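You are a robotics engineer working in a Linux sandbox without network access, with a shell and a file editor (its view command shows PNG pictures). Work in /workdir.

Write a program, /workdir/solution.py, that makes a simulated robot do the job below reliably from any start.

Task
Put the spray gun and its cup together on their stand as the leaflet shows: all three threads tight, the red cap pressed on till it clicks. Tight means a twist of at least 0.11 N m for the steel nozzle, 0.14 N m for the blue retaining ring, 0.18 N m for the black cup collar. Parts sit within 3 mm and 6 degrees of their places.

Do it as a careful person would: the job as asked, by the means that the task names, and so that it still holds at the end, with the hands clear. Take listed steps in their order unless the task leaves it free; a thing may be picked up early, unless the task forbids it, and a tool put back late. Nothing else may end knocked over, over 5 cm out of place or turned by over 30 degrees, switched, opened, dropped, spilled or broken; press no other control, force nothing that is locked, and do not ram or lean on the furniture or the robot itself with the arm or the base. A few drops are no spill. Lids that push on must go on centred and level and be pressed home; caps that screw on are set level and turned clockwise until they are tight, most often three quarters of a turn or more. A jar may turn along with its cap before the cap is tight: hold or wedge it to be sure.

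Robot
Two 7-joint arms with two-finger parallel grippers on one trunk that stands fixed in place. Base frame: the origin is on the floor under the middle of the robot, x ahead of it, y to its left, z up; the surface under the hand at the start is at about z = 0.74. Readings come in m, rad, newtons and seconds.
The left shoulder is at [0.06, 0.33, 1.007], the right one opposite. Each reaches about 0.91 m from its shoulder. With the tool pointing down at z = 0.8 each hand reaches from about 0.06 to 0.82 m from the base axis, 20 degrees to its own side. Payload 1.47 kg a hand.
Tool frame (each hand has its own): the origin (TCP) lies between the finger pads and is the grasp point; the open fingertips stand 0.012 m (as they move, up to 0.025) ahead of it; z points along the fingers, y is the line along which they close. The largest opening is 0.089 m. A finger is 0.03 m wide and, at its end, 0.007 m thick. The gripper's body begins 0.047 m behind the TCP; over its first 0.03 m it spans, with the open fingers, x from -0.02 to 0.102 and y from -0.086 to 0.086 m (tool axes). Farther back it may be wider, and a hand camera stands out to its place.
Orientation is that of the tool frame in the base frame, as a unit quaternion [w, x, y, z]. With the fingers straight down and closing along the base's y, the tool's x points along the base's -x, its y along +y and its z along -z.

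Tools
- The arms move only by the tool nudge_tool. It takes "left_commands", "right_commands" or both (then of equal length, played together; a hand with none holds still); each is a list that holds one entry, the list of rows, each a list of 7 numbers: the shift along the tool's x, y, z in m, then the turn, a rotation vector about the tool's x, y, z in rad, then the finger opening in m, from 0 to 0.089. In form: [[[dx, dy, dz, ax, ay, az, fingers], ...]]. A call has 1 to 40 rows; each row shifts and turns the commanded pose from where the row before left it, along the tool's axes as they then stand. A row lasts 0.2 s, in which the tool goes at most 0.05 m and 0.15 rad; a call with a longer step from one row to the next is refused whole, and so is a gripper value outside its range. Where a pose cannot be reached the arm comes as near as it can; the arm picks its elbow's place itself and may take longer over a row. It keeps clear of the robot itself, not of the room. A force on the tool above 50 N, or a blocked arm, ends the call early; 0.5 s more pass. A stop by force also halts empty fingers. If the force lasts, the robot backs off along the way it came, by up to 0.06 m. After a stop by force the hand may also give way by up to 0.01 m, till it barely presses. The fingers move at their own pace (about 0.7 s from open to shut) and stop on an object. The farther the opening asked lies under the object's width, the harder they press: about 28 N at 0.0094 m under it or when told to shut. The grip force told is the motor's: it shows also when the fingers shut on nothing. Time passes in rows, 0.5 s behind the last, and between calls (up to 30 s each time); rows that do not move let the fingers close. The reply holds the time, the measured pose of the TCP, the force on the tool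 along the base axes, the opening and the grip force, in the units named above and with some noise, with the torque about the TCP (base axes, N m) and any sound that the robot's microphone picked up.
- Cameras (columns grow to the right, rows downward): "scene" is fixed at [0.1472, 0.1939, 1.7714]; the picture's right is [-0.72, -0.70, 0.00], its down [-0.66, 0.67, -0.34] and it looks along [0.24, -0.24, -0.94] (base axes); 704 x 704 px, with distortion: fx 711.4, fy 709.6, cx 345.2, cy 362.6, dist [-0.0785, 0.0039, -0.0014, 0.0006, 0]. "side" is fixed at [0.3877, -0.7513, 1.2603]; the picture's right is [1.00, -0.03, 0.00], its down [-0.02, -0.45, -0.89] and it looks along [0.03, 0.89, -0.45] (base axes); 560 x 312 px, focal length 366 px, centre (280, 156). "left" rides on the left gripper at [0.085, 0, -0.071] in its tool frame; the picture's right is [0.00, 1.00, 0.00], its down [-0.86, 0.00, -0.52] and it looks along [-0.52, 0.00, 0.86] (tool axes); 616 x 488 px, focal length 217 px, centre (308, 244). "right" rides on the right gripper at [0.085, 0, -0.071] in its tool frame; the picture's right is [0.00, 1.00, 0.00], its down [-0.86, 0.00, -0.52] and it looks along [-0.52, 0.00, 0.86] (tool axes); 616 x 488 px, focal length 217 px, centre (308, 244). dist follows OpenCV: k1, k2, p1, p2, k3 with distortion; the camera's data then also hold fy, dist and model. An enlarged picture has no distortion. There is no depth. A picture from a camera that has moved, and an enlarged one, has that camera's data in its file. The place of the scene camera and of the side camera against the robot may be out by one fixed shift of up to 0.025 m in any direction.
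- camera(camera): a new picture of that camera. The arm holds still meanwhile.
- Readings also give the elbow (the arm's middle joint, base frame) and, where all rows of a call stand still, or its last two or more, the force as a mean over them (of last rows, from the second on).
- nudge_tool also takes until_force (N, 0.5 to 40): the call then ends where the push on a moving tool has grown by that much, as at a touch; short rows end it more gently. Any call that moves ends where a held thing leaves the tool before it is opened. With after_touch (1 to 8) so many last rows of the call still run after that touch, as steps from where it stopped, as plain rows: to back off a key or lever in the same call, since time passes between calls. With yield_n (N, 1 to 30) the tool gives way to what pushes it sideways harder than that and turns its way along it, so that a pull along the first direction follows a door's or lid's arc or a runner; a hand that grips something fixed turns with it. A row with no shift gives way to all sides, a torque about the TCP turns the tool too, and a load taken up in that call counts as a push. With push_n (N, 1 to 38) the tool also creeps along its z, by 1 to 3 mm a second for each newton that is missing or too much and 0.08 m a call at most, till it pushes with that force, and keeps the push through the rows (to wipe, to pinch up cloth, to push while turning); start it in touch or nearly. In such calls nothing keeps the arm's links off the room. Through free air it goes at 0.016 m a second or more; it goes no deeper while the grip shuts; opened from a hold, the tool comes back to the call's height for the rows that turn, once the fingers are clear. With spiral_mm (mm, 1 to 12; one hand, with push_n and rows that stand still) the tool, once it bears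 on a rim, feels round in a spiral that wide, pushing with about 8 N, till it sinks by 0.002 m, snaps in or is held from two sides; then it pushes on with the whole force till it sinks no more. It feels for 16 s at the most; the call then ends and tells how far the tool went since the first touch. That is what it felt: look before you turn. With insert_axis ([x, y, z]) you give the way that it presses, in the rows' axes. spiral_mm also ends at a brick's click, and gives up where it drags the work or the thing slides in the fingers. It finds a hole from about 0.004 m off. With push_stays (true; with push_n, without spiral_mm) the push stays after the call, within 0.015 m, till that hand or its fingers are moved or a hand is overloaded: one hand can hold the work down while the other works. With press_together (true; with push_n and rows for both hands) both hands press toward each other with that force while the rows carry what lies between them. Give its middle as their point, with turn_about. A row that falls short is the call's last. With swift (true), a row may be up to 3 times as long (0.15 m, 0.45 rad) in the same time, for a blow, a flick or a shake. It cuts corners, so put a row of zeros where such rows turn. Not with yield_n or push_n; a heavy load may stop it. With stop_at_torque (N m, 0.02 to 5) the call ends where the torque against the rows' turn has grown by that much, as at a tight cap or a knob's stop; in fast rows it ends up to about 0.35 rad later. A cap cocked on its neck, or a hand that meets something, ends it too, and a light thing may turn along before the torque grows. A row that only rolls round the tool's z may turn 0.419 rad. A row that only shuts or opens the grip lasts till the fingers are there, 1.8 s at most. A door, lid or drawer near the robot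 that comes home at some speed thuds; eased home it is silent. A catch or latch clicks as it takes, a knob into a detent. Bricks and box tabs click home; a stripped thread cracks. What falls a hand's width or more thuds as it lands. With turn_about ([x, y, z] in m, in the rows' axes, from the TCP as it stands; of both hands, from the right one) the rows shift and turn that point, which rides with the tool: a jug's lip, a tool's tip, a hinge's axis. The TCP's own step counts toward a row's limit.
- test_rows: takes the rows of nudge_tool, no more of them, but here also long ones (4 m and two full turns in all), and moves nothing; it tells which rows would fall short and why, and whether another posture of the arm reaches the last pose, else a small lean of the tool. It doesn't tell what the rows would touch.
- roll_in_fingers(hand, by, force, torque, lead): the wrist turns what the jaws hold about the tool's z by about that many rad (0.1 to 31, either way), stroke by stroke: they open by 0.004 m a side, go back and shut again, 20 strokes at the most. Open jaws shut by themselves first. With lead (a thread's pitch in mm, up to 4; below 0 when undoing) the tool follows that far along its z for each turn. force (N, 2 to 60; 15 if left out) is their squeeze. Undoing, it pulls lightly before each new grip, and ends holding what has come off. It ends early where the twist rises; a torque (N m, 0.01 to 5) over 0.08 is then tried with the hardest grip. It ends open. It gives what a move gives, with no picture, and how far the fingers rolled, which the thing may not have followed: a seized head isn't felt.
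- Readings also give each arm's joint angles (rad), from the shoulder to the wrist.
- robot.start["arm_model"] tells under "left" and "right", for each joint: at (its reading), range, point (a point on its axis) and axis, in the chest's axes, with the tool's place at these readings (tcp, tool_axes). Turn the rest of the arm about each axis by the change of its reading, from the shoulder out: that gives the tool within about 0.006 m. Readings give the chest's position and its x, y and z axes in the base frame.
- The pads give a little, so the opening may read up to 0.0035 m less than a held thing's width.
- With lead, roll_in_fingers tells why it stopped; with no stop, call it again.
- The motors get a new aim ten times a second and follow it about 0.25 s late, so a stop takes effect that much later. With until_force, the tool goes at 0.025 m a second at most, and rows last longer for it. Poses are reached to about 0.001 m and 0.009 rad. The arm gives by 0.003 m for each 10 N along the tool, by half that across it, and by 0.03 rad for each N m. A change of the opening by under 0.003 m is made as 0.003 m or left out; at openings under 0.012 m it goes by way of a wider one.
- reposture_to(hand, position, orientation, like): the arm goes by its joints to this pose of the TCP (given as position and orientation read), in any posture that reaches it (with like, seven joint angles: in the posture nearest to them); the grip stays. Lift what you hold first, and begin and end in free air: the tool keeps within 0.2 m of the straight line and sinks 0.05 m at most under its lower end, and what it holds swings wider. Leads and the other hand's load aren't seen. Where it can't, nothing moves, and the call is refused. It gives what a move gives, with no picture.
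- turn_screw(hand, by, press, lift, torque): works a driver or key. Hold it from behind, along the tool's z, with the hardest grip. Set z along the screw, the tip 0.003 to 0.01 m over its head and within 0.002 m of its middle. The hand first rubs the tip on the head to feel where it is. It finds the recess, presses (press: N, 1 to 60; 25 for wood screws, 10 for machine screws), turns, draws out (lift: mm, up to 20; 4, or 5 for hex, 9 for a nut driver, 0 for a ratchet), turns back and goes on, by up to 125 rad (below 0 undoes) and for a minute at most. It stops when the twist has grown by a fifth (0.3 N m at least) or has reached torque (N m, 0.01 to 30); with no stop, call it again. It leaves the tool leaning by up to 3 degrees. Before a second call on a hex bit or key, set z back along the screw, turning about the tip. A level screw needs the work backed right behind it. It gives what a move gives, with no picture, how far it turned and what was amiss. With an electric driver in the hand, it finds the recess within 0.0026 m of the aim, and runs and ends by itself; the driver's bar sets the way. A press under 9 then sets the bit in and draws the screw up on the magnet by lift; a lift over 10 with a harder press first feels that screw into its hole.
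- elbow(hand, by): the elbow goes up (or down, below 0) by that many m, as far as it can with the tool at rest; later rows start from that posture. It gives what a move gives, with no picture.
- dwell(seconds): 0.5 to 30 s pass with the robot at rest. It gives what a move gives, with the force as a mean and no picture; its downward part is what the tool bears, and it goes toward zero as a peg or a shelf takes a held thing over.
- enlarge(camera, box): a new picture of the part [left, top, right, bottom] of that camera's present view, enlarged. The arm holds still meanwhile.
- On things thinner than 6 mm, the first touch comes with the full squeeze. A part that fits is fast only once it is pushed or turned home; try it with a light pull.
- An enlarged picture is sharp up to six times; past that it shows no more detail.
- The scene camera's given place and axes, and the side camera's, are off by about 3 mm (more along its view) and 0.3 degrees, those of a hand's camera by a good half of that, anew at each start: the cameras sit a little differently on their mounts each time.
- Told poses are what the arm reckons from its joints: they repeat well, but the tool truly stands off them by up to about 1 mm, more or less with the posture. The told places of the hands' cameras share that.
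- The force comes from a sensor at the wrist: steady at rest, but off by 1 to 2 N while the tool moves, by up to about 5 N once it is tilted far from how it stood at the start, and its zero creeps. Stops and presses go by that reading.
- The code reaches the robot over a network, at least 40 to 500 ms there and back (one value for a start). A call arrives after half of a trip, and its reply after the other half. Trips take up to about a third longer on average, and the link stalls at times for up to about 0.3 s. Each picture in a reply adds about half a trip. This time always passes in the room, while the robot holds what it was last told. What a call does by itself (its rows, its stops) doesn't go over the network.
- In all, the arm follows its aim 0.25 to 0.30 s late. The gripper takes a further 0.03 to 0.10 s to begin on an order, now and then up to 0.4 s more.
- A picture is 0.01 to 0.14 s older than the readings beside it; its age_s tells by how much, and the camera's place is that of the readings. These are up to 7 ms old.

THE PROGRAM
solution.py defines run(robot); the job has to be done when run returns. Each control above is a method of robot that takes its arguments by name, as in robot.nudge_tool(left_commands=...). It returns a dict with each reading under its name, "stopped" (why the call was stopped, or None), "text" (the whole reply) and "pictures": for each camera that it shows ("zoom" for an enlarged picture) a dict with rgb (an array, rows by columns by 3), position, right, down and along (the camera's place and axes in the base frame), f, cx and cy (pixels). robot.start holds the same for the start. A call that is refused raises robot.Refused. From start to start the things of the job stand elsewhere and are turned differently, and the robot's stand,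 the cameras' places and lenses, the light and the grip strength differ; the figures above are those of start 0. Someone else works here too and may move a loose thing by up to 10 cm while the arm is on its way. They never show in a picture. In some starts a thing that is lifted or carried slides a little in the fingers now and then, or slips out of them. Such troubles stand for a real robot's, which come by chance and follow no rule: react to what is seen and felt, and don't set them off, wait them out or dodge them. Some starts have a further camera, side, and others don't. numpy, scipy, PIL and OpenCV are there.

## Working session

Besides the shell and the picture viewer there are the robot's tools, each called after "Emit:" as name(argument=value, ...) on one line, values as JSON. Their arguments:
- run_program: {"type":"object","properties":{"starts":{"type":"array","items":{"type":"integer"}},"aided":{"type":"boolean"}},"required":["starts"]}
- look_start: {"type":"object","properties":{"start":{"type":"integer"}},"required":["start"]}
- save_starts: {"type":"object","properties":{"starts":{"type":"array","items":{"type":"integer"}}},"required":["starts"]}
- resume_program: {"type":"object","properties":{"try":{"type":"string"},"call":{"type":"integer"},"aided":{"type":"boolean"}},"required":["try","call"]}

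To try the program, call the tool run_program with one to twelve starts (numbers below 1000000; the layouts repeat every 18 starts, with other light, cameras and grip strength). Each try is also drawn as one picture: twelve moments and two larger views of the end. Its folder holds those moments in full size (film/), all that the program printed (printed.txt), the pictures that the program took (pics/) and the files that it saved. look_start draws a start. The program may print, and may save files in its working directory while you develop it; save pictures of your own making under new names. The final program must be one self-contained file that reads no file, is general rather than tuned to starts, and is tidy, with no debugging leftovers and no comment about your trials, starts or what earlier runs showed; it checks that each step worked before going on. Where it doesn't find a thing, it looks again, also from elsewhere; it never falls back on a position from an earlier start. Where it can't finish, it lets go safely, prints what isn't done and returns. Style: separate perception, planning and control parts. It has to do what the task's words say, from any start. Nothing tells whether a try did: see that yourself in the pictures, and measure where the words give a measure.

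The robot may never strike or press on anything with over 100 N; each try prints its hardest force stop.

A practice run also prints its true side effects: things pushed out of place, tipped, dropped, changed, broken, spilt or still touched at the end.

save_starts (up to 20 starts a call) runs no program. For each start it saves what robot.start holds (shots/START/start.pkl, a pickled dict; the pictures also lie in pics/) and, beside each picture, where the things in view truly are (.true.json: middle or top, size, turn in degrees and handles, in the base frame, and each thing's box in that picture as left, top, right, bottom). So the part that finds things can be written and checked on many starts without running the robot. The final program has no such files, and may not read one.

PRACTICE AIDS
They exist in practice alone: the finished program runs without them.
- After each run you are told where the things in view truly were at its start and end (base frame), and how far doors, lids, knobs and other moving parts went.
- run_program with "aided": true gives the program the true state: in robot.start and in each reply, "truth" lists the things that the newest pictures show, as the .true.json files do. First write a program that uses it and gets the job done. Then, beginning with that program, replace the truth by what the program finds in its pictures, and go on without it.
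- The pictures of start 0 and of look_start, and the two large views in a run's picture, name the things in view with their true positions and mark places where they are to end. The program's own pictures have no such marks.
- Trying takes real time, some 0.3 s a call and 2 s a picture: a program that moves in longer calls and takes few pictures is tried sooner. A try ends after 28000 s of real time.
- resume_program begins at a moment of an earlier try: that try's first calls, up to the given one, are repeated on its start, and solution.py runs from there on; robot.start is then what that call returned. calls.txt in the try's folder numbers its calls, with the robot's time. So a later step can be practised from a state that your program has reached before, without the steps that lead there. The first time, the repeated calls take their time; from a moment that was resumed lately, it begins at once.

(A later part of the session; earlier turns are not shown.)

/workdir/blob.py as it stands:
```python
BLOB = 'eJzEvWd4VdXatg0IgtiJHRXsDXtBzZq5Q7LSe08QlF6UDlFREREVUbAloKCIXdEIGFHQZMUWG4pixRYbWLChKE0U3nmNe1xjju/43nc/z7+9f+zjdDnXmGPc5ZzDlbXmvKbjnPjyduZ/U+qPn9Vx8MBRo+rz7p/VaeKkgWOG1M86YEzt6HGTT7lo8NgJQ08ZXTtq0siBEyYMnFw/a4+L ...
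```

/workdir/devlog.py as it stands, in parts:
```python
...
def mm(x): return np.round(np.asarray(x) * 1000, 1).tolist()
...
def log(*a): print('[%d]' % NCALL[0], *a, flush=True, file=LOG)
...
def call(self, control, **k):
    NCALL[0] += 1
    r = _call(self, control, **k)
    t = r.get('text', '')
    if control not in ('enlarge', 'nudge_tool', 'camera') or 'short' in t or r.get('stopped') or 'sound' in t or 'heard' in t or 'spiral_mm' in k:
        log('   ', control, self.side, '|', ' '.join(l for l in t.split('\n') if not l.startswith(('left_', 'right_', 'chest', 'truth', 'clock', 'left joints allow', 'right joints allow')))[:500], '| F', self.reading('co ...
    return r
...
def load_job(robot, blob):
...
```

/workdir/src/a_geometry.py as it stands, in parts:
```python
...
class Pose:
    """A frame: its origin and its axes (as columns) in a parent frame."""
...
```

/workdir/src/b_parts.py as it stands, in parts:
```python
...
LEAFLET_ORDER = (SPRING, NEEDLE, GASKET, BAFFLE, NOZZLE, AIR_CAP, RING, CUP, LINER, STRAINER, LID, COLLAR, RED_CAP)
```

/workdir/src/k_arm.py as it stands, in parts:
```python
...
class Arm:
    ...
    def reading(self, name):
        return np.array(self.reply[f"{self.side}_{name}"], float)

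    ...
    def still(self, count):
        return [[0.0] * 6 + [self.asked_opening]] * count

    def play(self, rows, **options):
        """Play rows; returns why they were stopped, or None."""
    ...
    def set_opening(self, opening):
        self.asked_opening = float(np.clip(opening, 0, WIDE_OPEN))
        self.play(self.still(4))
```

```bash
cd /workdir && cat src/g_reach.py src/h_grasp.py src/k_arm.py src/m_job.py
```

```text
# =============================================================================
# Planning: what an arm can reach
# =============================================================================

WIDE_OPEN = 0.089


def tool_axes(camera_heading, lean=np.zeros(3)):
    """A hand that points down with its camera towards a heading, then leant by a rotation vector."""
    return turn(lean) @ turn(UP * (camera_heading - np.pi)) @ TOOL_DOWN


def heading_and_lean(axes):
    axis = np.cross(-UP, axes[:, 2])
    lean = unit(axis) * np.arctan2(norm(axis), -axes[2, 2])
    camera_side = turn(-lean) @ axes[:, 0]
    return np.arctan2(camera_side[1], camera_side[0]), lean


class Reach:
    """An arm's workspace. Its wrist's roll runs from 0 to 2 pi; at both ends the camera faces the shoulder."""

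    ROLL_MARGIN = 0.4

    def __init__(self, side, model, chest):
        joints = np.array(model["point"])
        self.side = side
        self.shoulder = joints[0] + chest
        self.span = norm(joints[3] - joints[0]) + norm(joints[4] - joints[3]) - 0.012
        wrist = (np.array(model["tool_axes"]) @ (joints[4] - model["tcp"]))
        self.wrist_back, self.wrist_aside = abs(wrist[2]), norm(wrist[:2])

    def bearing(self, point):
        return np.arctan2(*(point - self.shoulder)[1::-1])

    def spare(self, pose):
        """How much farther the arm could stretch at this pose."""
        way = pose.inward(self.shoulder) + [0, 0, self.wrist_back]
        return self.span - np.hypot(norm(way[:2]) - self.wrist_aside, way[2])

    def drawn_in(self, pose):
        """The pose, drawn level towards the shoulder as far as needed to be in reach."""
        for _ in range(3):
            pose = pose.shifted(heading(self.bearing(pose.origin)) * min(self.spare(pose), 0))
        return pose

    def roll_of(self, pose):
        return (self.bearing(pose.origin) + np.pi - heading_and_lean(pose.axes)[0]) % (2 * np.pi)

    def roll_towards(self, goal, present):
        """The roll at a goal; just past the nominal end of the range, the wrist stays on its present side."""
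        roll = self.roll_of(goal)
        near = present + wrap(roll - present)
        return near if -0.15 < near < 2 * np.pi + 0.15 else roll

    def pose(self, point, roll, lean=np.zeros(3)):
        return Pose(point, tool_axes(self.bearing(np.asarray(point)) + np.pi - roll, lean))

    def between(self, start, start_roll, goal, step):
        """Poses on the straight line from one pose to the next, a row apart."""
        goal_roll = self.roll_towards(goal, start_roll)
        start_lean, goal_lean = heading_and_lean(start.axes)[1], heading_and_lean(goal.axes)[1]
        swing = self.bearing(goal.origin) - self.bearing(start.origin) - (goal_roll - start_roll)
        count = int(max(norm(goal.origin - start.origin) / step,
                        (abs(swing) + norm(goal_lean - start_lean)) / 0.12)) + 1
        first = heading_and_lean(start.axes)[0]
        return [Pose(start.origin + share * (goal.origin - start.origin),
                     tool_axes(first + share * swing, start_lean + share * (goal_lean - start_lean)))
                for share in np.arange(1, count + 1) / count]


# =============================================================================
# Planning: how to take a part and how to put it down
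# =============================================================================

TRAVEL = 0.932          # nothing that is carried hangs lower than this
FINGER_GAP = 0.005
ROLLS = np.linspace(Reach.ROLL_MARGIN, 2 * np.pi - Reach.ROLL_MARGIN, 25)


def clearance(tool, boxes, obstacles):
    """The least distance of the obstacles from boxes that are brought in along the tool's axis."""
    points = tool.inward(obstacles)[:, None]
    outside = np.maximum(np.maximum(boxes[:, 0] - [0, 0, 1] - points, points - boxes[:, 1]), 0)
    return float(norm(outside).min(initial=1.0))


def nearby(obstacles, point, above):
    """The obstacles that a hand working at a point could meet."""
    distance, height = norm((obstacles - point)[:, :2]), obstacles[:, 2] - point[2]
    return obstacles[(obstacles[:, 2] > above) & (distance < np.clip(0.075 + 3 * height, 0.075, 0.2))]


@dataclass
class Grasp:
    """A hand's way to a part that stands upright: from the gate by the near pose to the pose that holds it."""

    reach: Reach
    axes: np.ndarray
    aside: float            # of the part's axis from the middle of the pads
    part: Part

    @property
    def lean(self):
        return Pose(np.zeros(3), self.axes).tilt

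    @property
    def opening(self):
        return self.part.width + 2 * FINGER_GAP

    def holding(self, foot):
        tips = max(self.part.tips, BENCH - foot[2] + 0.015 * np.sin(self.lean))
        return Pose(foot + UP * tips - self.axes @ [self.aside, 0, fingertip_lead(self.part.width)], self.axes)

    def near(self, foot):
        rise = self.part.shape.height - self.part.tips + 0.016
        return self.holding(foot).shifted(-self.axes[:, 2] * rise)

    def gate(self, foot):
        return self.reach.drawn_in(self.holding(foot).shifted(-self.axes[:, 2] * (TRAVEL - foot[2]) / np.cos(self.lean)))

    def room(self, foot, obstacles):
        """How far the hand, and the part on its way up, stay from the obstacles."""
        hand = np.concatenate([hand_boxes(self.opening), hand_boxes(self.part.width)[:2]])
        near, gate = self.near(foot), self.gate(foot)
        gaps = [clearance(self.holding(foot), hand, obstacles)]
        if self.lean > 0 or norm((gate.origin - near.origin)[:2]) > MM:
            load = self.holding(foot).inward(foot) + np.array([[-1, -1, -1], [1, 1, 0]]) * self.part.shape.radius
            gaps += [clearance(near.shifted(share * (gate.origin - near.origin)), np.append(hand, [load], 0), obstacles)
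                     for share in (0.2, 0.4, 0.6)]
        return min(gaps)


def plan_grasp(part, foot, obstacles, reaches, rolls, upright_only=False):
    """The best way to take a part that stands at a foot, or to stand it there; None if there is none.

    An upright hand is best, then room to spare, then little turning from the wrists' present rolls.
    """
    obstacles = nearby(obstacles, foot, foot[2] + min(part.tips - 2 * MM, 2 * MM))
    best, least = None, np.inf
    for lean in np.radians([0] if upright_only else [0, 7, -7, 14, -14, 21, -21, 28, -28]):
        for aside in (0, 0.005, -0.005) if lean or not part.twist else (0,):
            for reach, present in zip(reaches, rolls):
                for roll in ROLLS:
                    upright = reach.pose(foot, roll).axes
                    grasp = Grasp(reach, turn(upright[:, 1] * lean) @ upright, aside, part)
                    cost = (6 * (lean != 0) + 8 * abs(lean) + 200 * abs(aside) + 0.15 * abs(roll - present)
                            + 6 * norm((foot - reach.shoulder)[:2]))
                    if cost + 1.5 >= least or min(reach.spare(grasp.holding(foot)), reach.spare(grasp.near(foot))) < 0:
                        continue
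                    room = grasp.room(foot, obstacles)
                    cost += 0.03 / np.clip(room, MM / 10, 0.02)
                    if room > 2.5 * MM and cost < least:
                        best, least = grasp, cost
    return best


def plan_fitting(part, held, home, obstacles, reach, present, sweep=0.0, headings=None):
    """The hand's axes for fitting a part (held at a pose in the hand) and turning it on through a sweep."""
    foot = home + UP * (part.rest + part.slide)
    obstacles = obstacles[norm((obstacles - foot)[:, :2]) > 0.033]
    obstacles, hand = nearby(obstacles, foot, foot[2]), hand_boxes(part.width + 2 * FINGER_GAP)
    rolls = ROLLS if headings is None else (reach.bearing(foot) + np.pi - headings) % (2 * np.pi)
    best, least = None, np.inf
    for roll in rolls[(rolls >= ROLLS[0]) & (rolls + sweep <= ROLLS[-1])]:
        tools = [Pose(foot, reach.pose(foot, roll + more).axes) * Pose(-held.origin) for more in np.arange(0, sweep + 0.1, 0.2)]
        room = min(clearance(tool, hand, obstacles) for tool in tools)
        cost = 0.15 * abs(roll - present) + 0.03 / np.clip(room, MM / 10, 0.02)
        if room > 2.5 * MM and cost < least and reach.spare(tools[0].shifted(UP * part.shape.height)) > 0:
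            best, least = tools[0].axes, cost
    return best


def free_spot(part, bench, reaches):
    """A place on the bench, amid the things and clear of them, that each arm reaches with an upright hand."""
    spots = bench.stand.outward(grid_over(BENCH_TOP + [[0.06], [-0.06]], 0.01, BENCH)).reshape(-1, 3)
    far = np.max([norm((spots - reach.shoulder)[:, :2]) for reach in reaches], axis=0)
    spots = spots[(far < 0.66) & (spots[:, 0] > 0.32)]
    room = cKDTree(bench.obstacles(part)[:, :2]).query(spots[:, :2])[0]
    return spots[np.argsort(-np.minimum(room, 0.07) + 0.03 * norm(spots - bench.home(part.home)))]


# =============================================================================
# Control: one arm with its hand and camera
# =============================================================================

class Trouble(Exception):
    """A step did not go as planned."""


class Arm:
    """Moves one hand along straight lines and takes pictures with its camera."""

    def __init__(self, robot, side):
        self.robot, self.side = robot, side
        self.reach = Reach(side, robot.start["arm_model"][side], robot.start["chest position"])
        self.lens = robot.start["pictures"][side]
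        self.mount_error = np.zeros(6)
        self.reply = robot.start
        self.asked_opening = min(self.opening, WIDE_OPEN)
        self.camera_in_tool = self.pose.inverse() * Pose(self.lens["position"], camera_axes(self.lens))

    # ---- readings ----

    def call(self, control, **arguments):
        reply = getattr(self.robot, control)(**arguments)
        self.reply = {**self.reply, **reply}
        return reply

    def reading(self, name):
        return np.array(self.reply[f"{self.side}_{name}"], float)

    @property
    def pose(self):
        w, x, y, z = self.reading("orientation")
        return Pose(self.reading("position"), Rotation.from_quat([x, y, z, w]).as_matrix())

    @property
    def opening(self):
        return float(self.reading("gripper_width"))

    @property
    def lift_force(self):
        return float(self.reading("contact_force")[2])

    @property
    def roll(self):
        """The wrist's roll, with the whole turns taken from its joint."""
        by_joint = np.pi + self.reading("joint angles")[6] * (1 if self.side == "right" else -1)
        return by_joint + wrap(self.reach.roll_of(self.pose) - by_joint)

    # ---- pictures ----

    def _view(self, picture):
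        """The camera's place is reckoned from the tool's, so that both share the arm's error."""
        placed = {**picture, "position": self.pose.outward(self.camera_in_tool.origin)}
        return View(placed, self.pose, self.opening, self.mount_error)

    def enlarge(self, centre, width):
        """An enlarged picture of the part of the camera's view that is so many pixels wide."""
        size = np.array(self.lens["rgb"].shape[1::-1])
        half = size * np.clip(width / size[0], 1 / 6, 1) / 2
        centre = np.clip(centre, half, size - half)
        box = np.round(np.concatenate([centre - half, centre + half])).astype(int).tolist()
        return self._view(self.call("enlarge", camera=self.side, box=box)["pictures"]["zoom"])

    def look_at(self, point, radius):
        """An enlarged picture of a ball in space."""
        local = (self.pose * self.camera_in_tool).inward(point)
        depth = max(local[2], 0.03)
        centre = np.array([self.lens["cx"], self.lens["cy"]]) + self.lens["f"] * local[:2] / depth
        return self.enlarge(centre, 2.6 * self.lens["f"] * radius * norm(local) / depth ** 2)

    def tiles(self):
        """Four enlargements that cover the bench from a survey pose."""
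        focal, centre = self.lens["f"], np.array([self.lens["cx"], self.lens["cy"]])
        outward = 1 if self.side == "left" else -1
        return [self.enlarge(centre + focal * np.array([across * outward, down]), 0.945 * focal)
                for across in (-0.66, 0.25) for down in (-0.75, -0.105)]

    # ---- motion ----

    def rows(self, waypoints, step=0.04):
        """Rows that lead through the waypoints and keep the wrist within its range."""
        rows, last, roll = [], self.pose, self.roll
        for goal in waypoints:
            for pose in self.reach.between(last, roll, goal, step):
                move = last.inverse() * pose
                rows.append([*move.origin.tolist(), *turn_vector(move.axes).tolist(), self.asked_opening])
                last = pose
            roll = self.reach.roll_towards(goal, roll)
        return rows

    def still(self, count):
        return [[0.0] * 6 + [self.asked_opening]] * count

    def play(self, rows, **options):
        """Play rows; returns why they were stopped, or None."""
        for first in range(0, len(rows), 40):
            options[f"{self.side}_commands"] = [rows[first:first + 40]]
            stopped = self.call("nudge_tool", **options)["stopped"]
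            if stopped:
                return stopped
        return None

    def move(self, *waypoints, step=0.04):
        """Go through free air."""
        for _ in range(3):
            stopped = self.play(self.rows(waypoints, step) + self.still(2))
            miss = self.pose.inverse() * waypoints[-1]
            if stopped:
                raise Trouble(f"the {self.side} arm was stopped: {stopped}")
            if norm(miss.origin) < 3 * MM and norm(turn_vector(miss.axes)) < 0.03:
                return
            waypoints = waypoints[-1:]
        raise Trouble(f"the {self.side} arm fell short by {norm(miss.origin):.3f} m")

    def settle(self, goal):
        """Come as close to a nearby pose as the joints allow."""
        for _ in range(4):
            miss = self.pose.inverse() * goal
            if norm(miss.origin) < 0.3 * MM and norm(turn_vector(miss.axes)) < 0.006:
                return
            self.play(self.rows([goal]) + self.still(2))

    def feel(self, goal, force, step=2 * MM):
        """Go slowly towards a pose till the push has grown by a force; tells whether it did."""
        return self.play(self.rows([goal], step) + self.still(2), until_force=force) is not None

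    def set_opening(self, opening):
        self.asked_opening = float(np.clip(opening, 0, WIDE_OPEN))
        self.play(self.still(4))


# =============================================================================
# Control: the job
# =============================================================================

SURVEY_PLACES = {"left": (0.49, 0.22, 1.15), "right": (0.49, -0.14, 1.15)}
PARKING_PLACES = {"left": (0.33, 0.42, 1.08), "right": (0.33, -0.42, 1.08)}


class Job:
    def __init__(self, robot):
        self.arms = [Arm(robot, side) for side in ("left", "right")]
        self.bench = None
        self.homes = {}

    def park(self, arm):
        place = PARKING_PLACES[arm.side]
        if norm(arm.pose.origin - place) > 0.02:
            self.cross(arm, arm.reach.pose(place, np.clip(arm.roll, ROLLS[0], ROLLS[-1])))

    def make_room_for(self, arm):
        for other in self.arms:
            if other is not arm:
                self.park(other)

    def cross(self, arm, goal, hang=0.025):
        """Go to a pose by way of the travel height."""
        level = TRAVEL + hang
        start = arm.pose
        way = [arm.reach.drawn_in(pose.at_height(level)) for pose in (start, goal) if pose.origin[2] < level - 5 * MM]
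        arm.move(*way, goal)

    def overview_tiles(self):
        for arm in self.arms:
            self.cross(arm, Pose(SURVEY_PLACES[arm.side], TOOL_DOWN))
        return [arm.tiles() for arm in self.arms]

    def calibrate(self, arm, overview):
        self.make_room_for(arm)
        gun, seat = self.bench.home("gun"), self.bench.home("seat")
        views = [(overview, 0), (overview, 1)]
        rolls = np.linspace(0.6, 2 * np.pi - 0.6, 4)
        for roll in rolls if arm.roll < np.pi else rolls[::-1]:
            arm.move(arm.reach.drawn_in(arm.reach.pose((gun + seat) / 2 * [1, 1, 0] + UP * 0.945, roll)))
            views += [(arm.look_at(gun - 0.01 * UP, 0.03), 0), (arm.look_at(seat, 0.045), 1)]
        result = calibrate(views, [(GUN_HEAD, gun), (CUP_SEAT, seat)])
        if result is None:
            raise Trouble("the views of the stand do not agree")
        arm.mount_error, (gun, seat) = result
        self.homes[arm] = {"gun": gun, "seat": seat}

    def prepare(self):
        overviews = [Overview(tiles) for tiles in self.overview_tiles()]
        self.bench = Bench(find_stand(overviews))
        for arm, overview in zip(self.arms, overviews):
            self.calibrate(arm, overview)
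            overview.camera = overview.corrected(arm.mount_error)
        gun, seat = (np.mean([self.homes[arm][name] for arm in self.arms], axis=0) for name in ("gun", "seat"))
        self.bench.stand = Pose(gun * [1, 1, 0], turn(UP * np.arctan2(*(seat - gun)[1::-1])))
        self.bench.survey(overviews, LEAFLET_ORDER)

    def survey(self):
        overviews = [Overview(tiles) for tiles in self.overview_tiles()]
        self.bench.survey(overviews, [part for part in LEAFLET_ORDER if part not in self.bench.fitted])

    def take(self, part):
        bench = self.bench
        foot = bench.loose[part].origin
        grasp = plan_grasp(part, foot, bench.obstacles(part), [a.reach for a in self.arms], [a.roll for a in self.arms])
        arm = next(a for a in self.arms if a.reach is grasp.reach)
        self.make_room_for(arm)
        arm.asked_opening = grasp.opening
        self.cross(arm, grasp.gate(foot))
        views = []
        for slack in (0.012, 0.004):
            size = np.hypot(part.shape.radius, part.shape.height / 2)
            views.append(arm.look_at(foot + UP * part.shape.height / 2, size + slack))
            fit = measure_part(views, part, Pose(foot), slack, bench.solids_near(foot, part))
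            if fit is None:
                raise Trouble(f"the {part.name} is not where it was")
            foot = fit.pose.origin
            bench.loose[part] = fit.pose
            if len(views) == 1:
                arm.move(grasp.near(foot))
        pose = Pose(foot, turn(UP * horn_heading(views, fit.pose)) if part is AIR_CAP else None)
        arm.move(grasp.near(foot))
        if arm.feel(grasp.holding(foot), 8, 5 * MM):
            raise Trouble("the fingers met something")
        arm.settle(grasp.holding(foot))
        arm.set_opening(max(part.width - 0.006, 0))
        held = arm.pose.inverse() * pose
        held.origin[1] = 0
        self.inspect(arm, part, held)
        arm.move(arm.pose.shifted(UP * 0.015), grasp.near(foot).shifted(UP * 0.005), grasp.gate(foot))
        del bench.loose[part]
        return arm, held

    def inspect(self, arm, part, held):
        pose = arm.pose * held
        view = arm.look_at(pose.outward(UP * part.shape.height / 2), np.hypot(part.shape.radius, part.shape.height / 2) + 0.004)
        return locate([view], part.shape, pose, 0.003)

    def bring(self, arm, part, held):
        home = self.homes[arm][part.home]
        headings = None
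        if part is AIR_CAP:
            now = heading_and_lean(arm.pose.axes)[0] - np.arctan2(*(arm.pose * held).axes[1::-1, 0])
            headings = np.arctan2(*self.bench.stand.axes[1::-1, 0]) + now + np.array([0, np.pi])
        axes = plan_fitting(part, held, home, self.bench.obstacles(part), arm.reach, arm.roll, 1.6 if part.twist else 0, headings)
        tool = lambda height: Pose(home + UP * height - axes @ held.origin, axes)
        top = self.bench.top_at(part.home) - home[2]
        self.cross(arm, tool(top + 0.010), held.origin[2])
        self.inspect(arm, part, held)
        arm.settle(tool(top + 0.005))
        return tool
```

```bash
cd /workdir && cat devlog.py ex6.py ex7.py mkresume.py lg.sh dv.py build.sh mont.py truth.py; ls runs
```

```text
import pickle, time, base64
np.set_printoptions(precision=2, suppress=True, linewidth=200)
NCALL = [0]; NPIC = [0]
def mm(x): return np.round(np.asarray(x) * 1000, 1).tolist()
LOG = open('log.txt', 'w')
def log(*a): print('[%d]' % NCALL[0], *a, flush=True, file=LOG)
def dump(name, v):
    cv2.imwrite(name + '.jpg', np.ascontiguousarray(np.clip(v.rgb, 0, 255).astype('uint8')[:, :, ::-1]), [1, 97])
    pickle.dump(dict(pic={k: x for k, x in v.picture.items() if k != 'rgb'}, tool=(v.tool.origin, v.tool.axes), opening=v.opening, camera=(v.camera.origin, v.camera.axes)), open(name + '.pkl', 'wb'))
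_call = Arm.call
def call(self, control, **k):
    NCALL[0] += 1
    r = _call(self, control, **k)
    t = r.get('text', '')
    if control not in ('enlarge', 'nudge_tool', 'camera') or 'short' in t or r.get('stopped') or 'sound' in t or 'heard' in t or 'spiral_mm' in k:
        log('   ', control, self.side, '|', ' '.join(l for l in t.split('\n') if not l.startswith(('left_', 'right_', 'chest', 'truth', 'clock', 'left joints allow', 'right joints allow')))[:500], '| F', self.reading('contact_force'), 'T', self.reading('torque'))
    return r
Arm.call = call
_enlarge = Arm.enlarge
def enlarge(self, c, w):
    v = _enlarge(self, c, w); v.name = 'v%03d' % NCALL[0]; dump(v.name, v); return v
Arm.enlarge = enlarge
def truth_of(arm, part):
    for t in arm.reply.get('truth', []):
        if t['name'] == part.name: return t
_measure = measure_part
def measure_part(views, part, guess, *a):
    f = _measure(views, part, guess, *a)
    log('  measure', part.name, views[-1].name, None if f is None else (mm(f.pose.origin), 'shift', mm(f.pose.origin - guess.origin), round(f.support, 2)))
    return f
_cal = calibrate
def calibrate(*a):
    r = _cal(*a); log('calibrate', r and (mm(r[0]), mm(r[1]))); return r
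_plan = plan_grasp
def plan_grasp(part, foot, ob, *a, **k):
    g = _plan(part, foot, ob, *a, **k)
    log('plan', part.name, mm(foot), g and '%s roll %.1f lean %d aside %d room %d' % (g.reach.side, g.reach.roll_of(g.holding(foot)), np.degrees(g.lean) + .5, g.aside * 1000, min(99, 1000 * g.room(foot, nearby(ob, foot, foot[2] + min(part.tips - .002, .002))))))
    return g
def save_state(job, name, **more):
    b = job.bench
    P = lambda p: p and (p.origin, p.axes)
    pickle.dump(dict(call=NCALL[0], stand=P(b.stand), loose={k.name: P(v) for k, v in b.loose.items()}, fitted=[k.name for k in b.fitted], block=P(b.block),
        sheets=[s.astype('f4') for s in b.sheets], clutter=b.clutter.astype('f4'), homes=[job.homes[a] for a in job.arms], err=[a.mount_error for a in job.arms],
        asked=[a.asked_opening for a in job.arms], start={k: v for k, v in job.dev_start.items() if k in ('arm_model',)},
        lens=[{k: v for k, v in a.lens.items() if k != 'rgb'} for a in job.arms], cam=[P(a.camera_in_tool) for a in job.arms], more=more), open('state_%s.pkl' % name, 'wb'))
    log('state', name)
def load_job(robot, blob):
    import zlib
    s = pickle.loads(zlib.decompress(base64.b64decode(blob))); N = {p.name: p for p in LEAFLET_ORDER}
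    job = Job.__new__(Job); job.arms = []; job.homes = {}; job.dev_start = s['start']; NCALL[0] = s['call']
    for i, side in enumerate(('left', 'right')):
        a = Arm.__new__(Arm); a.robot, a.side, a.reply = robot, side, robot.start
        a.reach = Reach(side, s['start']['arm_model'][side], robot.start['chest position']); a.lens = {**s['lens'][i], 'rgb': np.zeros((488, 616, 3), 'uint8')}
        a.mount_error, a.asked_opening, a.camera_in_tool = s['err'][i], s['asked'][i], Pose(*s['cam'][i])
        job.arms.append(a); job.homes[a] = s['homes'][i]
    b = job.bench = Bench(Pose(*s['stand'])); b.loose = {N[k]: Pose(*v) for k, v in s['loose'].items()}; b.fitted = [N[k] for k in s['fitted']]
    b.block = s['block'] and Pose(*s['block']); b.sheets, b.clutter = s['sheets'], s['clutter']
    return job, s['more']
_inspect = Job.inspect
def inspect(self, arm, part, held):
    f = _inspect(self, arm, part, held)
    log('  in hand', part.name, 'w', arm.opening, 'grip', arm.reading('finger_force'), 'expected', mm(held.origin), 'seen', mm(arm.pose.inward(f.pose.origin)), round(f.support, 2))
    return f
Job.inspect = inspect
def foot(arm, held, home): return mm((arm.pose * held).origin - home)
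def after(job, arm, part):
    home = job.homes[arm][part.home]
    v = arm.look_at(home + UP * (part.rest + part.shape.height / 2), 0.045)
    t = truth_of(arm, part)
    f = locate([v], part.shape, Pose(home + UP * part.rest), 0.002, others=job.bench.solids_near(home, part))
    log('  seen', mm(f.pose.origin - home), round(f.support, 2))
    log('  after', part.name, v.name, t and (mm(np.r_[t['centre'][:2], t['foot_top_z'][0]] - home), t['tilt'], t['yaw']))
def screw(job, arm, part, held, home):
    def st(tag):
        log(tag, 'roll %.2f' % arm.roll, mm((arm.pose * held).origin - home), 'F', arm.reading('contact_force'), 'Tz %.3f' % arm.reading('torque')[2], 'w %.4f g %.1f' % (arm.opening, arm.reading('finger_force')))
    def tr():
        arm.call('camera', camera=arm.side); log('   truth', [(t['name'].split()[-1], t['foot_top_z'][0], t['yaw'], t['tilt']) for t in arm.reply['truth'] if t['name'] in (part.name, CUP.name, AIR_CAP.name, LID.name)])
    st('start'); tr(); total = 0
    if abs((arm.pose * held).origin[2] - home[2] - part.entry) > 0.003: log('not on'); return
    for stroke in range(14):
        arm.set_opening(part.width - 0.006); r0 = arm.roll
        stop = arm.play([[0, 0, 0, 0, 0, 0.2, arm.asked_opening]] * 8 + arm.still(3), push_n=3, stop_at_torque=0.08)
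        total += arm.roll - r0; st('turn %.1f' % total)
        if stop or stroke % 4 == 3: tr()
        if stop:
            for i in range(14):
                arm.play([[0, 0, 0, 0, 0, 0.03, arm.asked_opening]] + arm.still(3)); st('  more')
                if abs(arm.reading('torque')[2]) > 2 * part.twist: break
            tr(); break
        arm.set_opening(part.width + 0.008)
        arm.play([[0, 0, 0, 0, 0, -0.4, arm.asked_opening]] * 4 + arm.still(1))
def do(job, part):
    save_state(job, part.name.replace(' ', '_'))
    try: arm, held = job.take(part)
    except Trouble as t:
        log('trouble', t); job.survey(); arm, held = job.take(part)
    tool = job.bring(arm, part, held); home = job.homes[arm][part.home]
    log('  hover', foot(arm, held, home), 'roll', round(arm.roll, 2))
    depth = part.rest + (part.slide or -0.003)
    hit = arm.feel(tool(depth), 6)
    if part is COLLAR and foot(arm, held, home)[2] > 67: arm.play(arm.still(3), push_n=8, spiral_mm=3)
    log('  down', hit, foot(arm, held, home), 'F', arm.reading('contact_force'))
    if part.twist:
        save_state(job, part.name.replace(' ', '_') + '_on', held=(held.origin, held.axes), side=arm.side)
        screw(job, arm, part, held, home)
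        log('  rolled', foot(arm, held, home), 'roll', round(arm.roll, 2), arm.opening)
    if part is RED_CAP:
        arm.feel(tool(depth - 0.01), 25); log('  pressed', foot(arm, held, home))
    arm.set_opening(part.width + 0.010)
    job.bench.fitted.append(part)
    arm.move(arm.pose.shifted(UP * 0.04))
    after(job, arm, part)
def run(robot):
    if 'BLOB' in globals(): job, more = load_job(robot, BLOB)
    else:
        job = Job(robot); job.dev_start = robot.start
        job.prepare()
    for part in LEAFLET_ORDER[len(job.bench.fitted):]: do(job, part)
    for a in job.arms: job.park(a)
def run(robot):
    job, more = load_job(robot, BLOB)
    arm = [a for a in job.arms if a.side == more['side']][0]; held = Pose(*more['held']); part = LEAFLET_ORDER[len(job.bench.fitted)]
    home = job.homes[arm][part.home]
    def st(tag):
        log(tag, 'roll %.2f' % arm.roll, mm((arm.pose * held).origin - home), 'F', arm.reading('contact_force'), 'Tz %.3f' % arm.reading('torque')[2], 'w %.4f g %.1f' % (arm.opening, arm.reading('finger_force')))
    def tr():
        arm.call('camera', camera=arm.side); t = [t for t in arm.reply['truth'] if t['name'] == part.name][0]; log('   truth', t['foot_top_z'], t['yaw'], t['tilt'])
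    st('start'); tr()
    total = 0
    for stroke in range(9):
        arm.set_opening(part.width - 0.006)
        for i in range(3):
            stop = arm.play([[0, 0, 0, 0, 0, 0.2, arm.asked_opening]] * 4 + arm.still(3), push_n=3, stop_at_torque=0.12)
            total += 0.8; st('turn %.1f' % total)
            if stop: break
        tr()
        if stop:
            for i in range(14):
                arm.play([[0, 0, 0, 0, 0, 0.03, arm.asked_opening]] + arm.still(3)); st('  more')
                if abs(arm.reading('torque')[2]) > 0.3: break
            tr(); break
        arm.set_opening(part.width + 0.008)
        arm.play([[0, 0, 0, 0, 0, -0.4, arm.asked_opening]] * 6 + arm.still(1))
import sys,pickle,zlib,base64,glob
f=glob.glob(f'/workdir/runs/{sys.argv[1]}*/state_*{sys.argv[2]}.pkl')[0];b=open(f,'rb').read()
open('/workdir/blob.py','w').write('\nBLOB = %r\n'%base64.b64encode(zlib.compress(b)).decode())
print(f,'call',pickle.loads(b)['call'])
#!/bin/bash
d=$(ls -d /workdir/runs/$1* | tail -1); cut -c1-${2:-330} $d/log.txt | sed -e 's/the force on the tool changed by as much as was asked; the commanded pose now lies on the row.s line, as far along as the tool got/touch/' -e 's/nudge_tool //'
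import glob,pickle,sys
exec(''.join(open(f).read() for f in sorted(glob.glob('/workdir/src/[a-y]_*.py'))))
from rect import grid
CAM_IN_TOOL=Pose([0.085,0,-0.071],np.array([[0,1,0],[-0.8566,0,-0.516],[-0.516,0,0.8566]]).T)
def loadview(f,opening=0.0887,err=np.zeros(6)):
    p=pickle.load(open(f,'rb'))
    if isinstance(p,dict):
        cam=Pose(p['position'],np.stack([p['right'],p['down'],p['along']],1))
        return View(p,cam*CAM_IN_TOOL.inverse(),opening,err)
    return p
def overlay(view,shape,pose,others=(),size=450,text='',pad=1.35,gamma=0.75):
    pts,n,found,tr=snap(view,shape,pose,0.4*MM,others)
    allp=view.project(pose.outward(shape.edges(pose.inward(view.camera.origin))[0]))
    c=(allp.min(0)+allp.max(0))/2;h=(allp.max(0)-allp.min(0)).max()/2*pad;k=size/2/h
    M=np.array([[k,0,size/2-k*(c[0]-.5)-.5],[0,k,size/2-k*(c[1]-.5)-.5]])
    im=cv2.warpAffine(np.ascontiguousarray(view.rgb[:,:,::-1]),M,(size,size),flags=cv2.INTER_CUBIC)
    im=(255*(im/255.)**gamma).astype('uint8')
    for p,t in zip(view.project(pose.outward(pts)),tr):
        q=(p-c)*k+size/2-.5
        cv2.circle(im,(int(q[0]*16),int(q[1]*16)),12,(0,255,0) if t>0.5 else (255,0,255),-1,cv2.LINE_AA,4)
    cv2.putText(im,text,(2,12),0,0.45,(0,0,0),3);cv2.putText(im,text,(2,12),0,0.45,(0,255,255))
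    return im
def lv(f,err=None):
    d=pickle.load(open(f,'rb'));v=View(d['pic'],Pose(*d['tool']),d['opening'],np.zeros(6) if err is None else err)
    if err is None: v.camera=Pose(*d['camera'])
    return v
def lj(f):
    d=pickle.load(open(f+'.pkl','rb'));v=View({**d['pic'],'rgb':cv2.imread(f+'.jpg')[:,:,::-1].copy()},Pose(*d['tool']),d['opening'],np.zeros(6));v.camera=Pose(*d['camera']);return v
np.set_printoptions(precision=2,suppress=True,linewidth=200)
#!/bin/bash
# build.sh [dev files...] : joins src into solution.py
cd /workdir; cat src/[a-y]_*.py "$@" > solution.py; python3 -m py_compile solution.py && wc -l solution.py
import sys
from PIL import Image, ImageDraw
def mont(out,files,cols,size=None,label=True):
    ims=[Image.open(f).convert('RGB') for f in files]
    if size: ims=[im.resize((size,int(size*im.height/im.width)),Image.LANCZOS) for im in ims]
    w=max(i.width for i in ims);h=max(i.height for i in ims)
    W=Image.new('RGB',(w*cols,h*((len(ims)+cols-1)//cols)))
    for i,im in enumerate(ims):
        if label: ImageDraw.Draw(im).text((2,2),files[i].split('/')[-1][:-4],fill=(255,255,0))
        W.paste(im,((i%cols)*w,(i//cols)*h))
    W.save(out)
if __name__=='__main__':
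    mont('/workdir/pics/'+sys.argv[1]+'.png',sys.argv[4:],int(sys.argv[2]),int(sys.argv[3]))
import json,glob,pickle
def truth(s):
    d={}
    for f in glob.glob(f'/workdir/shots/{s}/pics/*.true.json'):
        for t in json.load(open(f))['things']:
            d.setdefault(t['name'],t)
    return d
if __name__=='__main__':
    for s in range(18):
        d=truth(s)
        st=pickle.load(open(f'shots/{s}/start.pkl','rb'))
        print('start',s,list(st['pictures']),st['left_position'],st['right_position'],st['chest position'],st['pictures']['scene']['position'],st['pictures']['left']['f'],st['pictures']['right']['f'])
        for n in sorted(d): print('   ',n,d[n]['centre'],d[n]['size'],d[n]['yaw'],d[n]['tilt'],d[n]['foot_top_z'])
002_start3
003_start5
004_start5
005_start5
006_start3
007_start11
008_start11
009_start0
009_start1
009_start2
009_start3
009_start4
009_start6
009_start7
009_start8
010_start2
011_start2
012_start2
013_start2
014_start8
```

View /workdir/start0/pics/000_scene.png

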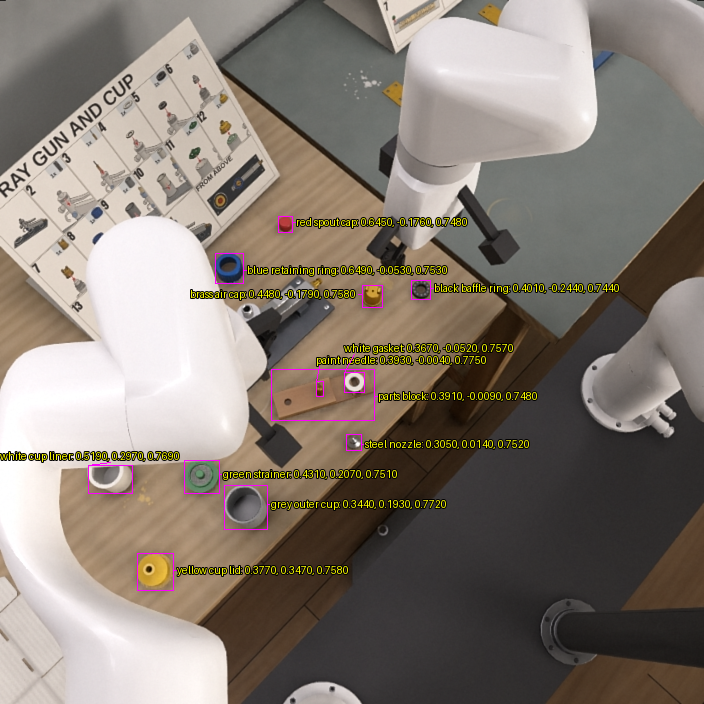

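```bash
cd /workdir && ./lg.sh 014 | grep -v -E "measure|state|plan|seen" | cut -c1-230 | head -150; ls runs/014_start8 | head -20
```

```text
[23] calibrate ([-1.4, -0.0, 0.9, 4.8, -1.3, 6.9], [[519.9, 55.4, 884.0], [520.6, 159.6, 748.0]])
[36] calibrate ([-2.8, 0.3, -0.8, 0.9, -1.1, -0.3], [[520.5, 54.9, 884.0], [520.4, 159.8, 748.0]])
[56]   hover [0.1, 0.1, 5.3] roll 0.85
[57]   down False [-0.1, 0.2, -12.1] F [ 0.   0.1 -0.3]
[60]   after needle spring v060 ([0.1, -0.4, -70.0], 0, 78.0)
[79]   hover [-0.7, 0.6, 5.0] roll 0.85
[80]   down False [-0.1, 0.1, -19.5] F [ 1.4 -2.4  0.4]
[83]   after paint needle v083 ([0.1, -0.4, -46.0], 0, -95.0)
[104]   hover [0.8, -0.4, 17.7] roll 0.86
[105]   down False [-0.2, -0.1, -15.4] F [-0.5 -0.6  2.8]
[108]   after white gasket v108 ([-0.5, 0.1, -18.0], 0, -99.0)
[127]   hover [-0.6, 0.2, 17.6] roll 0.86
[128]     right | stopped in row 20 (right hand): touch | F [0.2 0.3 0.5] T [-0.06  0.03 -0.02]
[128]   down True [0.3, 0.0, -15.5] F [0.2 0.3 0.5]
[131]   after black baffle ring v131 ([0.5, 0.1, -15.0], 0, 54.0)
[150]   hover [-0.0, 0.1, 18.0] roll 0.4
[151]     right | stopped in row 14 (right hand): touch | F [-0.2  0.5  0.6] T [-0.05  0.   -0.01]
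[151]   down True [0.4, 0.4, -1.3] F [-0.2  0.5  0.6]
[151] start roll 0.40 [0.4, 0.4, -1.3] F [-0.2  0.5  0.6] Tz -0.010 w 0.0213 g 16.3
[152]    truth [('cap', 0.74, -32.0, 0), ('cup', 0.74, -15.0, 0), ('lid', 0.74, 165.0, 0), ('nozzle', 0.882, -104.0, 0)]
[154] turn 1.6 roll 2.00 [-0.3, -0.3, -2.0] F [-0.8 -2.3  2.2] Tz 0.000 w 0.0213 g 16.3
[158] turn 3.2 roll 2.00 [-0.3, -0.4, -4.5] F [-2.8 -3.4  2.8] Tz -0.010 w 0.0213 g 16.7
[162] turn 4.8 roll 2.00 [-0.2, -0.6, -6.4] F [-0.5 -2.1  3.1] Tz -0.010 w 0.0213 g 16.1
[166] turn 6.4 roll 2.00 [-0.4, -0.5, -8.9] F [-0.6 -2.8  2. ] Tz 0.020 w 0.0208 g 16.9
[167]    truth [('cap', 0.74, -32.0, 0), ('cup', 0.74, -15.0, 0), ('lid', 0.74, 165.0, 0), ('nozzle', 0.881, -113.0, 0)]
[171] turn 6.5 roll 0.50 [0.3, 0.3, -8.5] F [0.3 0.8 0.2] Tz -0.010 w 0.0208 g 16.4
[172]    truth [('cap', 0.74, -32.0, 0), ('cup', 0.74, -15.0, 0), ('lid', 0.74, 165.0, 0), ('nozzle', 0.881, -118.0, 0)]
[173]   more roll 0.53 [0.3, 0.3, -8.5] F [-0.2  0.1 -0.2] Tz 0.010 w 0.0208 g 16.0
[174]   more roll 0.56 [0.3, 0.2, -8.5] F [-0.4  0.3 -0.2] Tz 0.010 w 0.0208 g 16.6
[175]   more roll 0.59 [0.3, 0.2, -8.5] F [-0.2  0.4 -0.2] Tz 0.010 w 0.0208 g 15.5
[176]   more roll 0.62 [0.3, 0.2, -8.5] F [-0.3  0.1 -0.3] Tz 0.010 w 0.0208 g 16.4
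[177]   more roll 0.65 [0.3, 0.2, -8.5] F [-0.4  0.2 -0.2] Tz 0.030 w 0.0208 g 16.3
[178]   more roll 0.68 [0.3, 0.2, -8.5] F [-0.3  0.1 -0.1] Tz 0.020 w 0.0208 g 16.0
[179]   more roll 0.71 [0.4, 0.1, -8.5] F [-0.1  0.   0. ] Tz 0.050 w 0.0208 g 16.1
[180]   more roll 0.74 [0.4, 0.1, -8.5] F [-0.1  0.3 -0.1] Tz 0.060 w 0.0208 g 16.4
[181]   more roll 0.77 [0.4, 0.1, -8.6] F [ 0.   0.4 -0.3] Tz 0.060 w 0.0208 g 15.7
[182]   more roll 0.80 [0.4, 0.1, -8.6] F [-0.1  0.6 -0.2] Tz 0.060 w 0.0208 g 16.3
[183]   more roll 0.83 [0.4, -0.0, -8.6] F [-0.2  0.4 -0.3] Tz 0.050 w 0.0208 g 15.9
[184]   more roll 0.86 [0.4, -0.0, -8.6] F [-0.3  0.2 -0.2] Tz 0.070 w 0.0208 g 16.1
[185]   more roll 0.88 [0.4, 0.0, -8.6] F [-0.2  0.1 -0.2] Tz 0.050 w 0.0208 g 16.6
[186]   more roll 0.92 [0.3, 0.0, -8.5] F [-0.1  0.3 -0.3] Tz 0.030 w 0.0208 g 16.1
[187]    truth [('cap', 0.74, -32.0, 0), ('cup', 0.74, -15.0, 0), ('lid', 0.74, 165.0, 0), ('nozzle', 0.881, -142.0, 0)]
[187]   rolled [0.3, 0.0, -8.5] roll 0.92 0.0208
[190]   after steel nozzle v190 ([-0.5, 0.1, -3.0], 0, -142.0)
[209]   hover [0.4, 0.3, 23.3] roll 2.11
[210]     right | stopped in row 16 (right hand): touch | F [-0.3  0.5 -0.6] T [-0.04 -0.02 -0.02]
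[210]   down True [0.4, 0.2, 0.3] F [-0.3  0.5 -0.6]
[213]   after brass air cap v213 ([0.5, 0.1, -5.0], 2, -91.0)
[230]   hover [-0.1, 0.3, 27.4] roll 2.91
[231]     right | stopped in row 14 (right hand): touch | F [-0.2  1.3  0.6] T [-0.06 -0.05 -0.01]
[231]   down True [0.4, 1.0, 8.3] F [-0.2  1.3  0.6]
[231] start roll 2.91 [0.4, 1.0, 8.3] F [-0.2  1.3  0.6] Tz -0.010 w 0.0424 g 15.5
[232]    truth [('cap', 0.878, -90.0, 4), ('cup', 0.74, -15.0, 0), ('lid', 0.74, 165.0, 0), ('ring', 0.891, -137.0, 5)]
[232] not on
[232]   rolled [0.4, 1.0, 8.3] roll 2.91 0.0424
[235]   after blue retaining ring v235 ([0.5, 2.1, 2.0], 11, -136.0)
[255]   hover [-0.1, 0.6, 18.3] roll 1.54
[256]     left | stopped in row 13 (left hand): touch | F [-0.4 -0.5  1.1] T [ 0.04 -0.02  0.  ]
[256]   down True [-0.5, -0.0, 0.2] F [-0.4 -0.5  1.1]
[259]   after grey outer cup v259 ([-0.6, 0.4, 0.0], 0, -14.0)
[278]   hover [-0.4, 0.2, 69.0] roll 1.54
[279]   down False [0.1, 0.1, 14.8] F [-0.5 -0.3  0.4]
[282]   after white cup liner v282 ([0.4, 0.4, 8.0], 0, 127.0)
[301]   hover [-0.4, -0.3, 70.9] roll 1.54
[302]   down False [0.2, 0.4, 59.7] F [-1.6  0.3  4.8]
[305]   after green strainer v305 ([0.4, 0.4, 60.0], 0, 19.0)
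[322]   hover [-0.0, 0.0, 86.9] roll 2.91
[323]   down False [1.0, 0.5, 68.0] F [-1.  -0.6  4.1]
[326]   after yellow cup lid v326 ([0.6, 0.2, 68.0], 0, 160.0)
[346]   hover [-0.5, -0.4, 108.9] roll 0.4
[347]     left | stopped in row 27 (left hand): touch | F [-0.4  0.   1.2] T [ 0.   -0.06  0.  ]
[347]   down True [0.3, -0.3, 62.2] F [-0.4  0.   1.2]
[347] start roll 0.40 [0.3, -0.3, 62.2] F [-0.4  0.   1.2] Tz 0.000 w 0.0601 g 16.7
[348]    truth [('cap', 0.878, -90.0, 4), ('cup', 0.748, -14.0, 0), ('lid', 0.816, 160.0, 0), ('collar', 0.81, -133.0, 1)]
[350] turn 1.6 roll 2.01 [-0.1, -0.2, 61.9] F [-0.6  0.5  3.2] Tz 0.020 w 0.0601 g 16.8
[354] turn 3.2 roll 2.00 [-0.2, 0.3, 61.3] F [0.1 0.3 3.2] Tz 0.010 w 0.0601 g 16.7
[358] turn 4.8 roll 2.00 [-0.1, -0.1, 59.9] F [-0.5  0.2  3. ] Tz 0.010 w 0.0601 g 16.1
[362] turn 6.4 roll 2.00 [-0.0, 0.3, 58.9] F [-0.1  0.2  3.2] Tz 0.010 w 0.0595 g 16.3
[363]    truth [('cap', 0.878, -90.0, 4), ('cup', 0.748, -81.0, 0), ('lid', 0.816, 92.0, 0), ('collar', 0.809, -140.0, 0)]
[367] turn 8.0 roll 2.00 [-0.4, 0.0, 58.0] F [-0.7 -0.2  2.9] Tz -0.010 w 0.0595 g 16.8
[371] turn 9.6 roll 2.00 [-0.1, 0.2, 56.9] F [-0.4 -0.1  2.9] Tz -0.010 w 0.0593 g 16.5
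[375] turn 11.2 roll 2.00 [0.1, 0.2, 56.3] F [-2.1  0.7  4.6] Tz 0.010 w 0.0588 g 16.9
[379] turn 12.8 roll 2.00 [-0.1, 0.2, 54.2] F [-1.   0.2  3. ] Tz 0.000 w 0.0588 g 16.6
[380]    truth [('cap', 0.878, -90.0, 4), ('cup', 0.748, -143.0, 0), ('lid', 0.816, 30.0, 0), ('collar', 0.807, -147.0, 0)]
[384] turn 14.4 roll 2.01 [-0.2, 0.5, 53.1] F [-1.9  0.9  3.2] Tz 0.030 w 0.0593 g 17.1
[388] turn 16.0 roll 2.00 [-0.2, -0.2, 51.8] F [-0.9  0.   2.9] Tz 0.000 w 0.0593 g 16.5
[392] turn 17.6 roll 2.00 [-0.0, 0.6, 50.6] F [-0.8  0.1  2.8] Tz 0.000 w 0.0595 g 16.3
[396] turn 19.2 roll 2.00 [-0.0, 0.1, 49.8] F [-1.3  0.7  2.7] Tz 0.010 w 0.0595 g 16.5
[397]    truth [('cap', 0.878, -90.0, 4), ('cup', 0.748, -174.0, 0), ('lid', 0.816, 0.0, 0), ('collar', 0.806, -153.0, 0)]
[401] turn 20.8 roll 2.00 [0.1, 0.4, 47.9] F [-1.3  0.7  2.9] Tz 0.030 w 0.0601 g 16.9
[405] turn 22.4 roll 2.00 [-0.1, 0.1, 47.2] F [-0.9  0.3  4.7] Tz 0.010 w 0.0601 g 17.0
[407]   rolled [-0.3, -0.0, 46.1] roll 0.4 0.0681
[410]   after black cup collar v410 ([-0.6, 0.4, 58.0], 0, 23.0)
[425]     right | right hand out of reach, approached as far as the arm can: row 3 (row 3: joint 1 at its end (1 is at the shoulder); short by 0.009 m and 0.0 rad) | F [-0.3  0.3 -0.7] T [-0.04 -0.05 -0.01]
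[426]     right | right hand out of reach, approached as far as the arm can: row 1 (row 1: joint 1 at its end (1 is at the shoulder); short by 0.034 m and 0.017 rad) | F [ 0.1  0.2 -0.5] T [-0.03  0.   -0.01]
[427]     right | right hand out of reach, approached as far as the arm can: row 1 (row 1: joint 1 at its end (1 is at the shoulder); short by 0.033 m and 0.017 rad) | F [ 0.2  0.1 -0.4] T [-0.02  0.01 -0.01]
calls.txt
film
film.png
log.txt
pics
printed.txt
solution.py
state_black_baffle_ring.pkl
state_black_cup_collar.pkl
state_black_cup_collar_on.pkl
state_blue_retaining_ring.pkl
state_blue_retaining_ring_on.pkl
state_brass_air_cap.pkl
state_green_strainer.pkl
state_grey_outer_cup.pkl
state_needle_spring.pkl
state_paint_needle.pkl
state_red_spout_cap.pkl
state_steel_nozzle.pkl
state_steel_nozzle_on.pkl
```

```bash
cd /workdir && cat > ex8.py <<'EOF'
def run(robot):
    job, more = load_job(robot, BLOB)
    arm = [a for a in job.arms if a.side == more['side']][0]; held = Pose(*more['held']); part = LEAFLET_ORDER[len(job.bench.fitted)]
    home = job.homes[arm][part.home]
    def st(tag):
        log(tag, 't %.1f' % arm.reply['clock'], 'roll %.2f' % arm.roll, mm((arm.pose * held).origin - home), 'F', arm.reading('contact_force'), 'Tz %.3f' % arm.reading('torque')[2], 'w %.4f g %.1f' % (arm.opening, arm.reading('finger_force')), arm.reading('joint angles'))
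    def tr():
        arm.call('camera', camera=arm.side); t = [t for t in arm.reply['truth'] if t['name'] == part.name][0]; log('   truth', t['foot_top_z'], t['yaw'], t['tilt'])
    st('start'); tr()
    for i in range(2):
        r = arm.call('roll_in_fingers', hand=arm.side, by=24, force=20, lead=1.5, torque=0.15); st('rolled'); tr()
        log({k: v for k, v in r.items() if k not in ('text', 'truth', 'pictures') and not k.startswith(('left_', 'right_', 'chest'))})
    arm.set_opening(part.width - 0.010); st('shut')
    for i in range(16):
        arm.play([[0, 0, 0, 0, 0, 0.015, arm.asked_opening]] + arm.still(3)); st('  more')
        if abs(arm.reading('torque')[2]) > 0.3: break
    tr()
EOF
python3 mkresume.py 014 nozzle_on && ./build.sh devlog.py blob.py ex8.py
```

```text
/workdir/runs/014_start8/state_steel_nozzle_on.pkl call 151
1215 solution.py
```

Emit:
resume_program(try="014_start8", call=151, aided=true)

```text
start 8: the program ran to its end; ended at 378 s after 23 calls; force stops 0; side effects: sg nozzle is still touched; picture: runs/015_start8/film.png
truly, at the start (base frame, m): needle spring middle [0.465, 0.235, 0.752], turned 95.0 degrees; paint needle middle [0.407, 0.056, 0.775], turned -95.0 degrees; white gasket middle [0.402, 0.001, 0.757], turned -95.0 degrees; black baffle ring middle [0.353, -0.125, 0.744], turned 48.0 degrees; brass air cap middle [0.379, -0.191, 0.758], turned -32.0 degrees; grey outer cup middle [0.616, 0.116, 0.772], turned -15.0 degrees; white cup liner middle [0.617, 0.326, 0.769], turned 150.0 degrees; green strainer middle [0.385, 0.364, 0.751], turned 44.0 degrees; yellow cup lid middle [0.317, -0.014, 0.758], turned 165.0 degrees; steel nozzle middle [0.445, -0.096, 0.752], turned -111.0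 degrees; blue retaining ring middle [0.618, 0.001, 0.753], turned -145.0 degrees; black cup collar middle [0.383, 0.216, 0.748], turned 163.0 degrees; red spout cap middle [0.462, 0.0, 0.748], turned -105.0 degrees; parts block middle [0.406, 0.051, 0.748], turned -95.0 degrees
truly, at the end (base frame, m): needle spring middle [0.52, 0.055, 0.826], turned 78.0 degrees; paint needle middle [0.52, 0.055, 0.867], turned -95.0 degrees; white gasket middle [0.52, 0.055, 0.867], turned -101.0 degrees; black baffle ring middle [0.521, 0.055, 0.873], turned 51.0 degrees; brass air cap middle [0.379, -0.191, 0.758], turned -32.0 degrees; grey outer cup middle [0.616, 0.116, 0.772], turned -15.0 degrees; white cup liner middle [0.617, 0.326, 0.769], turned 150.0 degrees; green strainer middle [0.385, 0.364, 0.751], turned 44.0 degrees; yellow cup lid middle [0.317, -0.014, 0.758], turned 165.0 degrees; steel nozzle middle [0.52, 0.055, 0.89], turned -114.0 degrees; blue retaining ring middle [0.618, 0.001, 0.753], turned -145.0 degrees; black cup collar middle [0.383, 0.216, 0.748], turned 163.0 degrees; red spout cap middle [0.462, 0.0, 0.748], turned -105.0 degrees; parts block middle [0.406, 0.051, 0.748], turned -95.0 degrees; spray gun leaflet middle [0.786, 0.004, 0.873], turned -97.0 degrees; white mailer right inner wall middle [0.437, 0.519, 0.741], turned to 0.0 degrees (shut 90.0, open 0.0)
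truly, parts that move: white mailer right inner wall turns from 90 (shut) to 0 (open) degrees: 0 at the start, 0 to 0 on the way, 0 at the end; white mailer right front ear turns from 90 (shut) to 0 (open) degrees: -0 at the start, -0 to -0 on the way, -0 at the end; white mailer right wall top turns from 90 (shut) to 0 (open) degrees: 0 at the start, 0 to 0 on the way, 0 at the end
```

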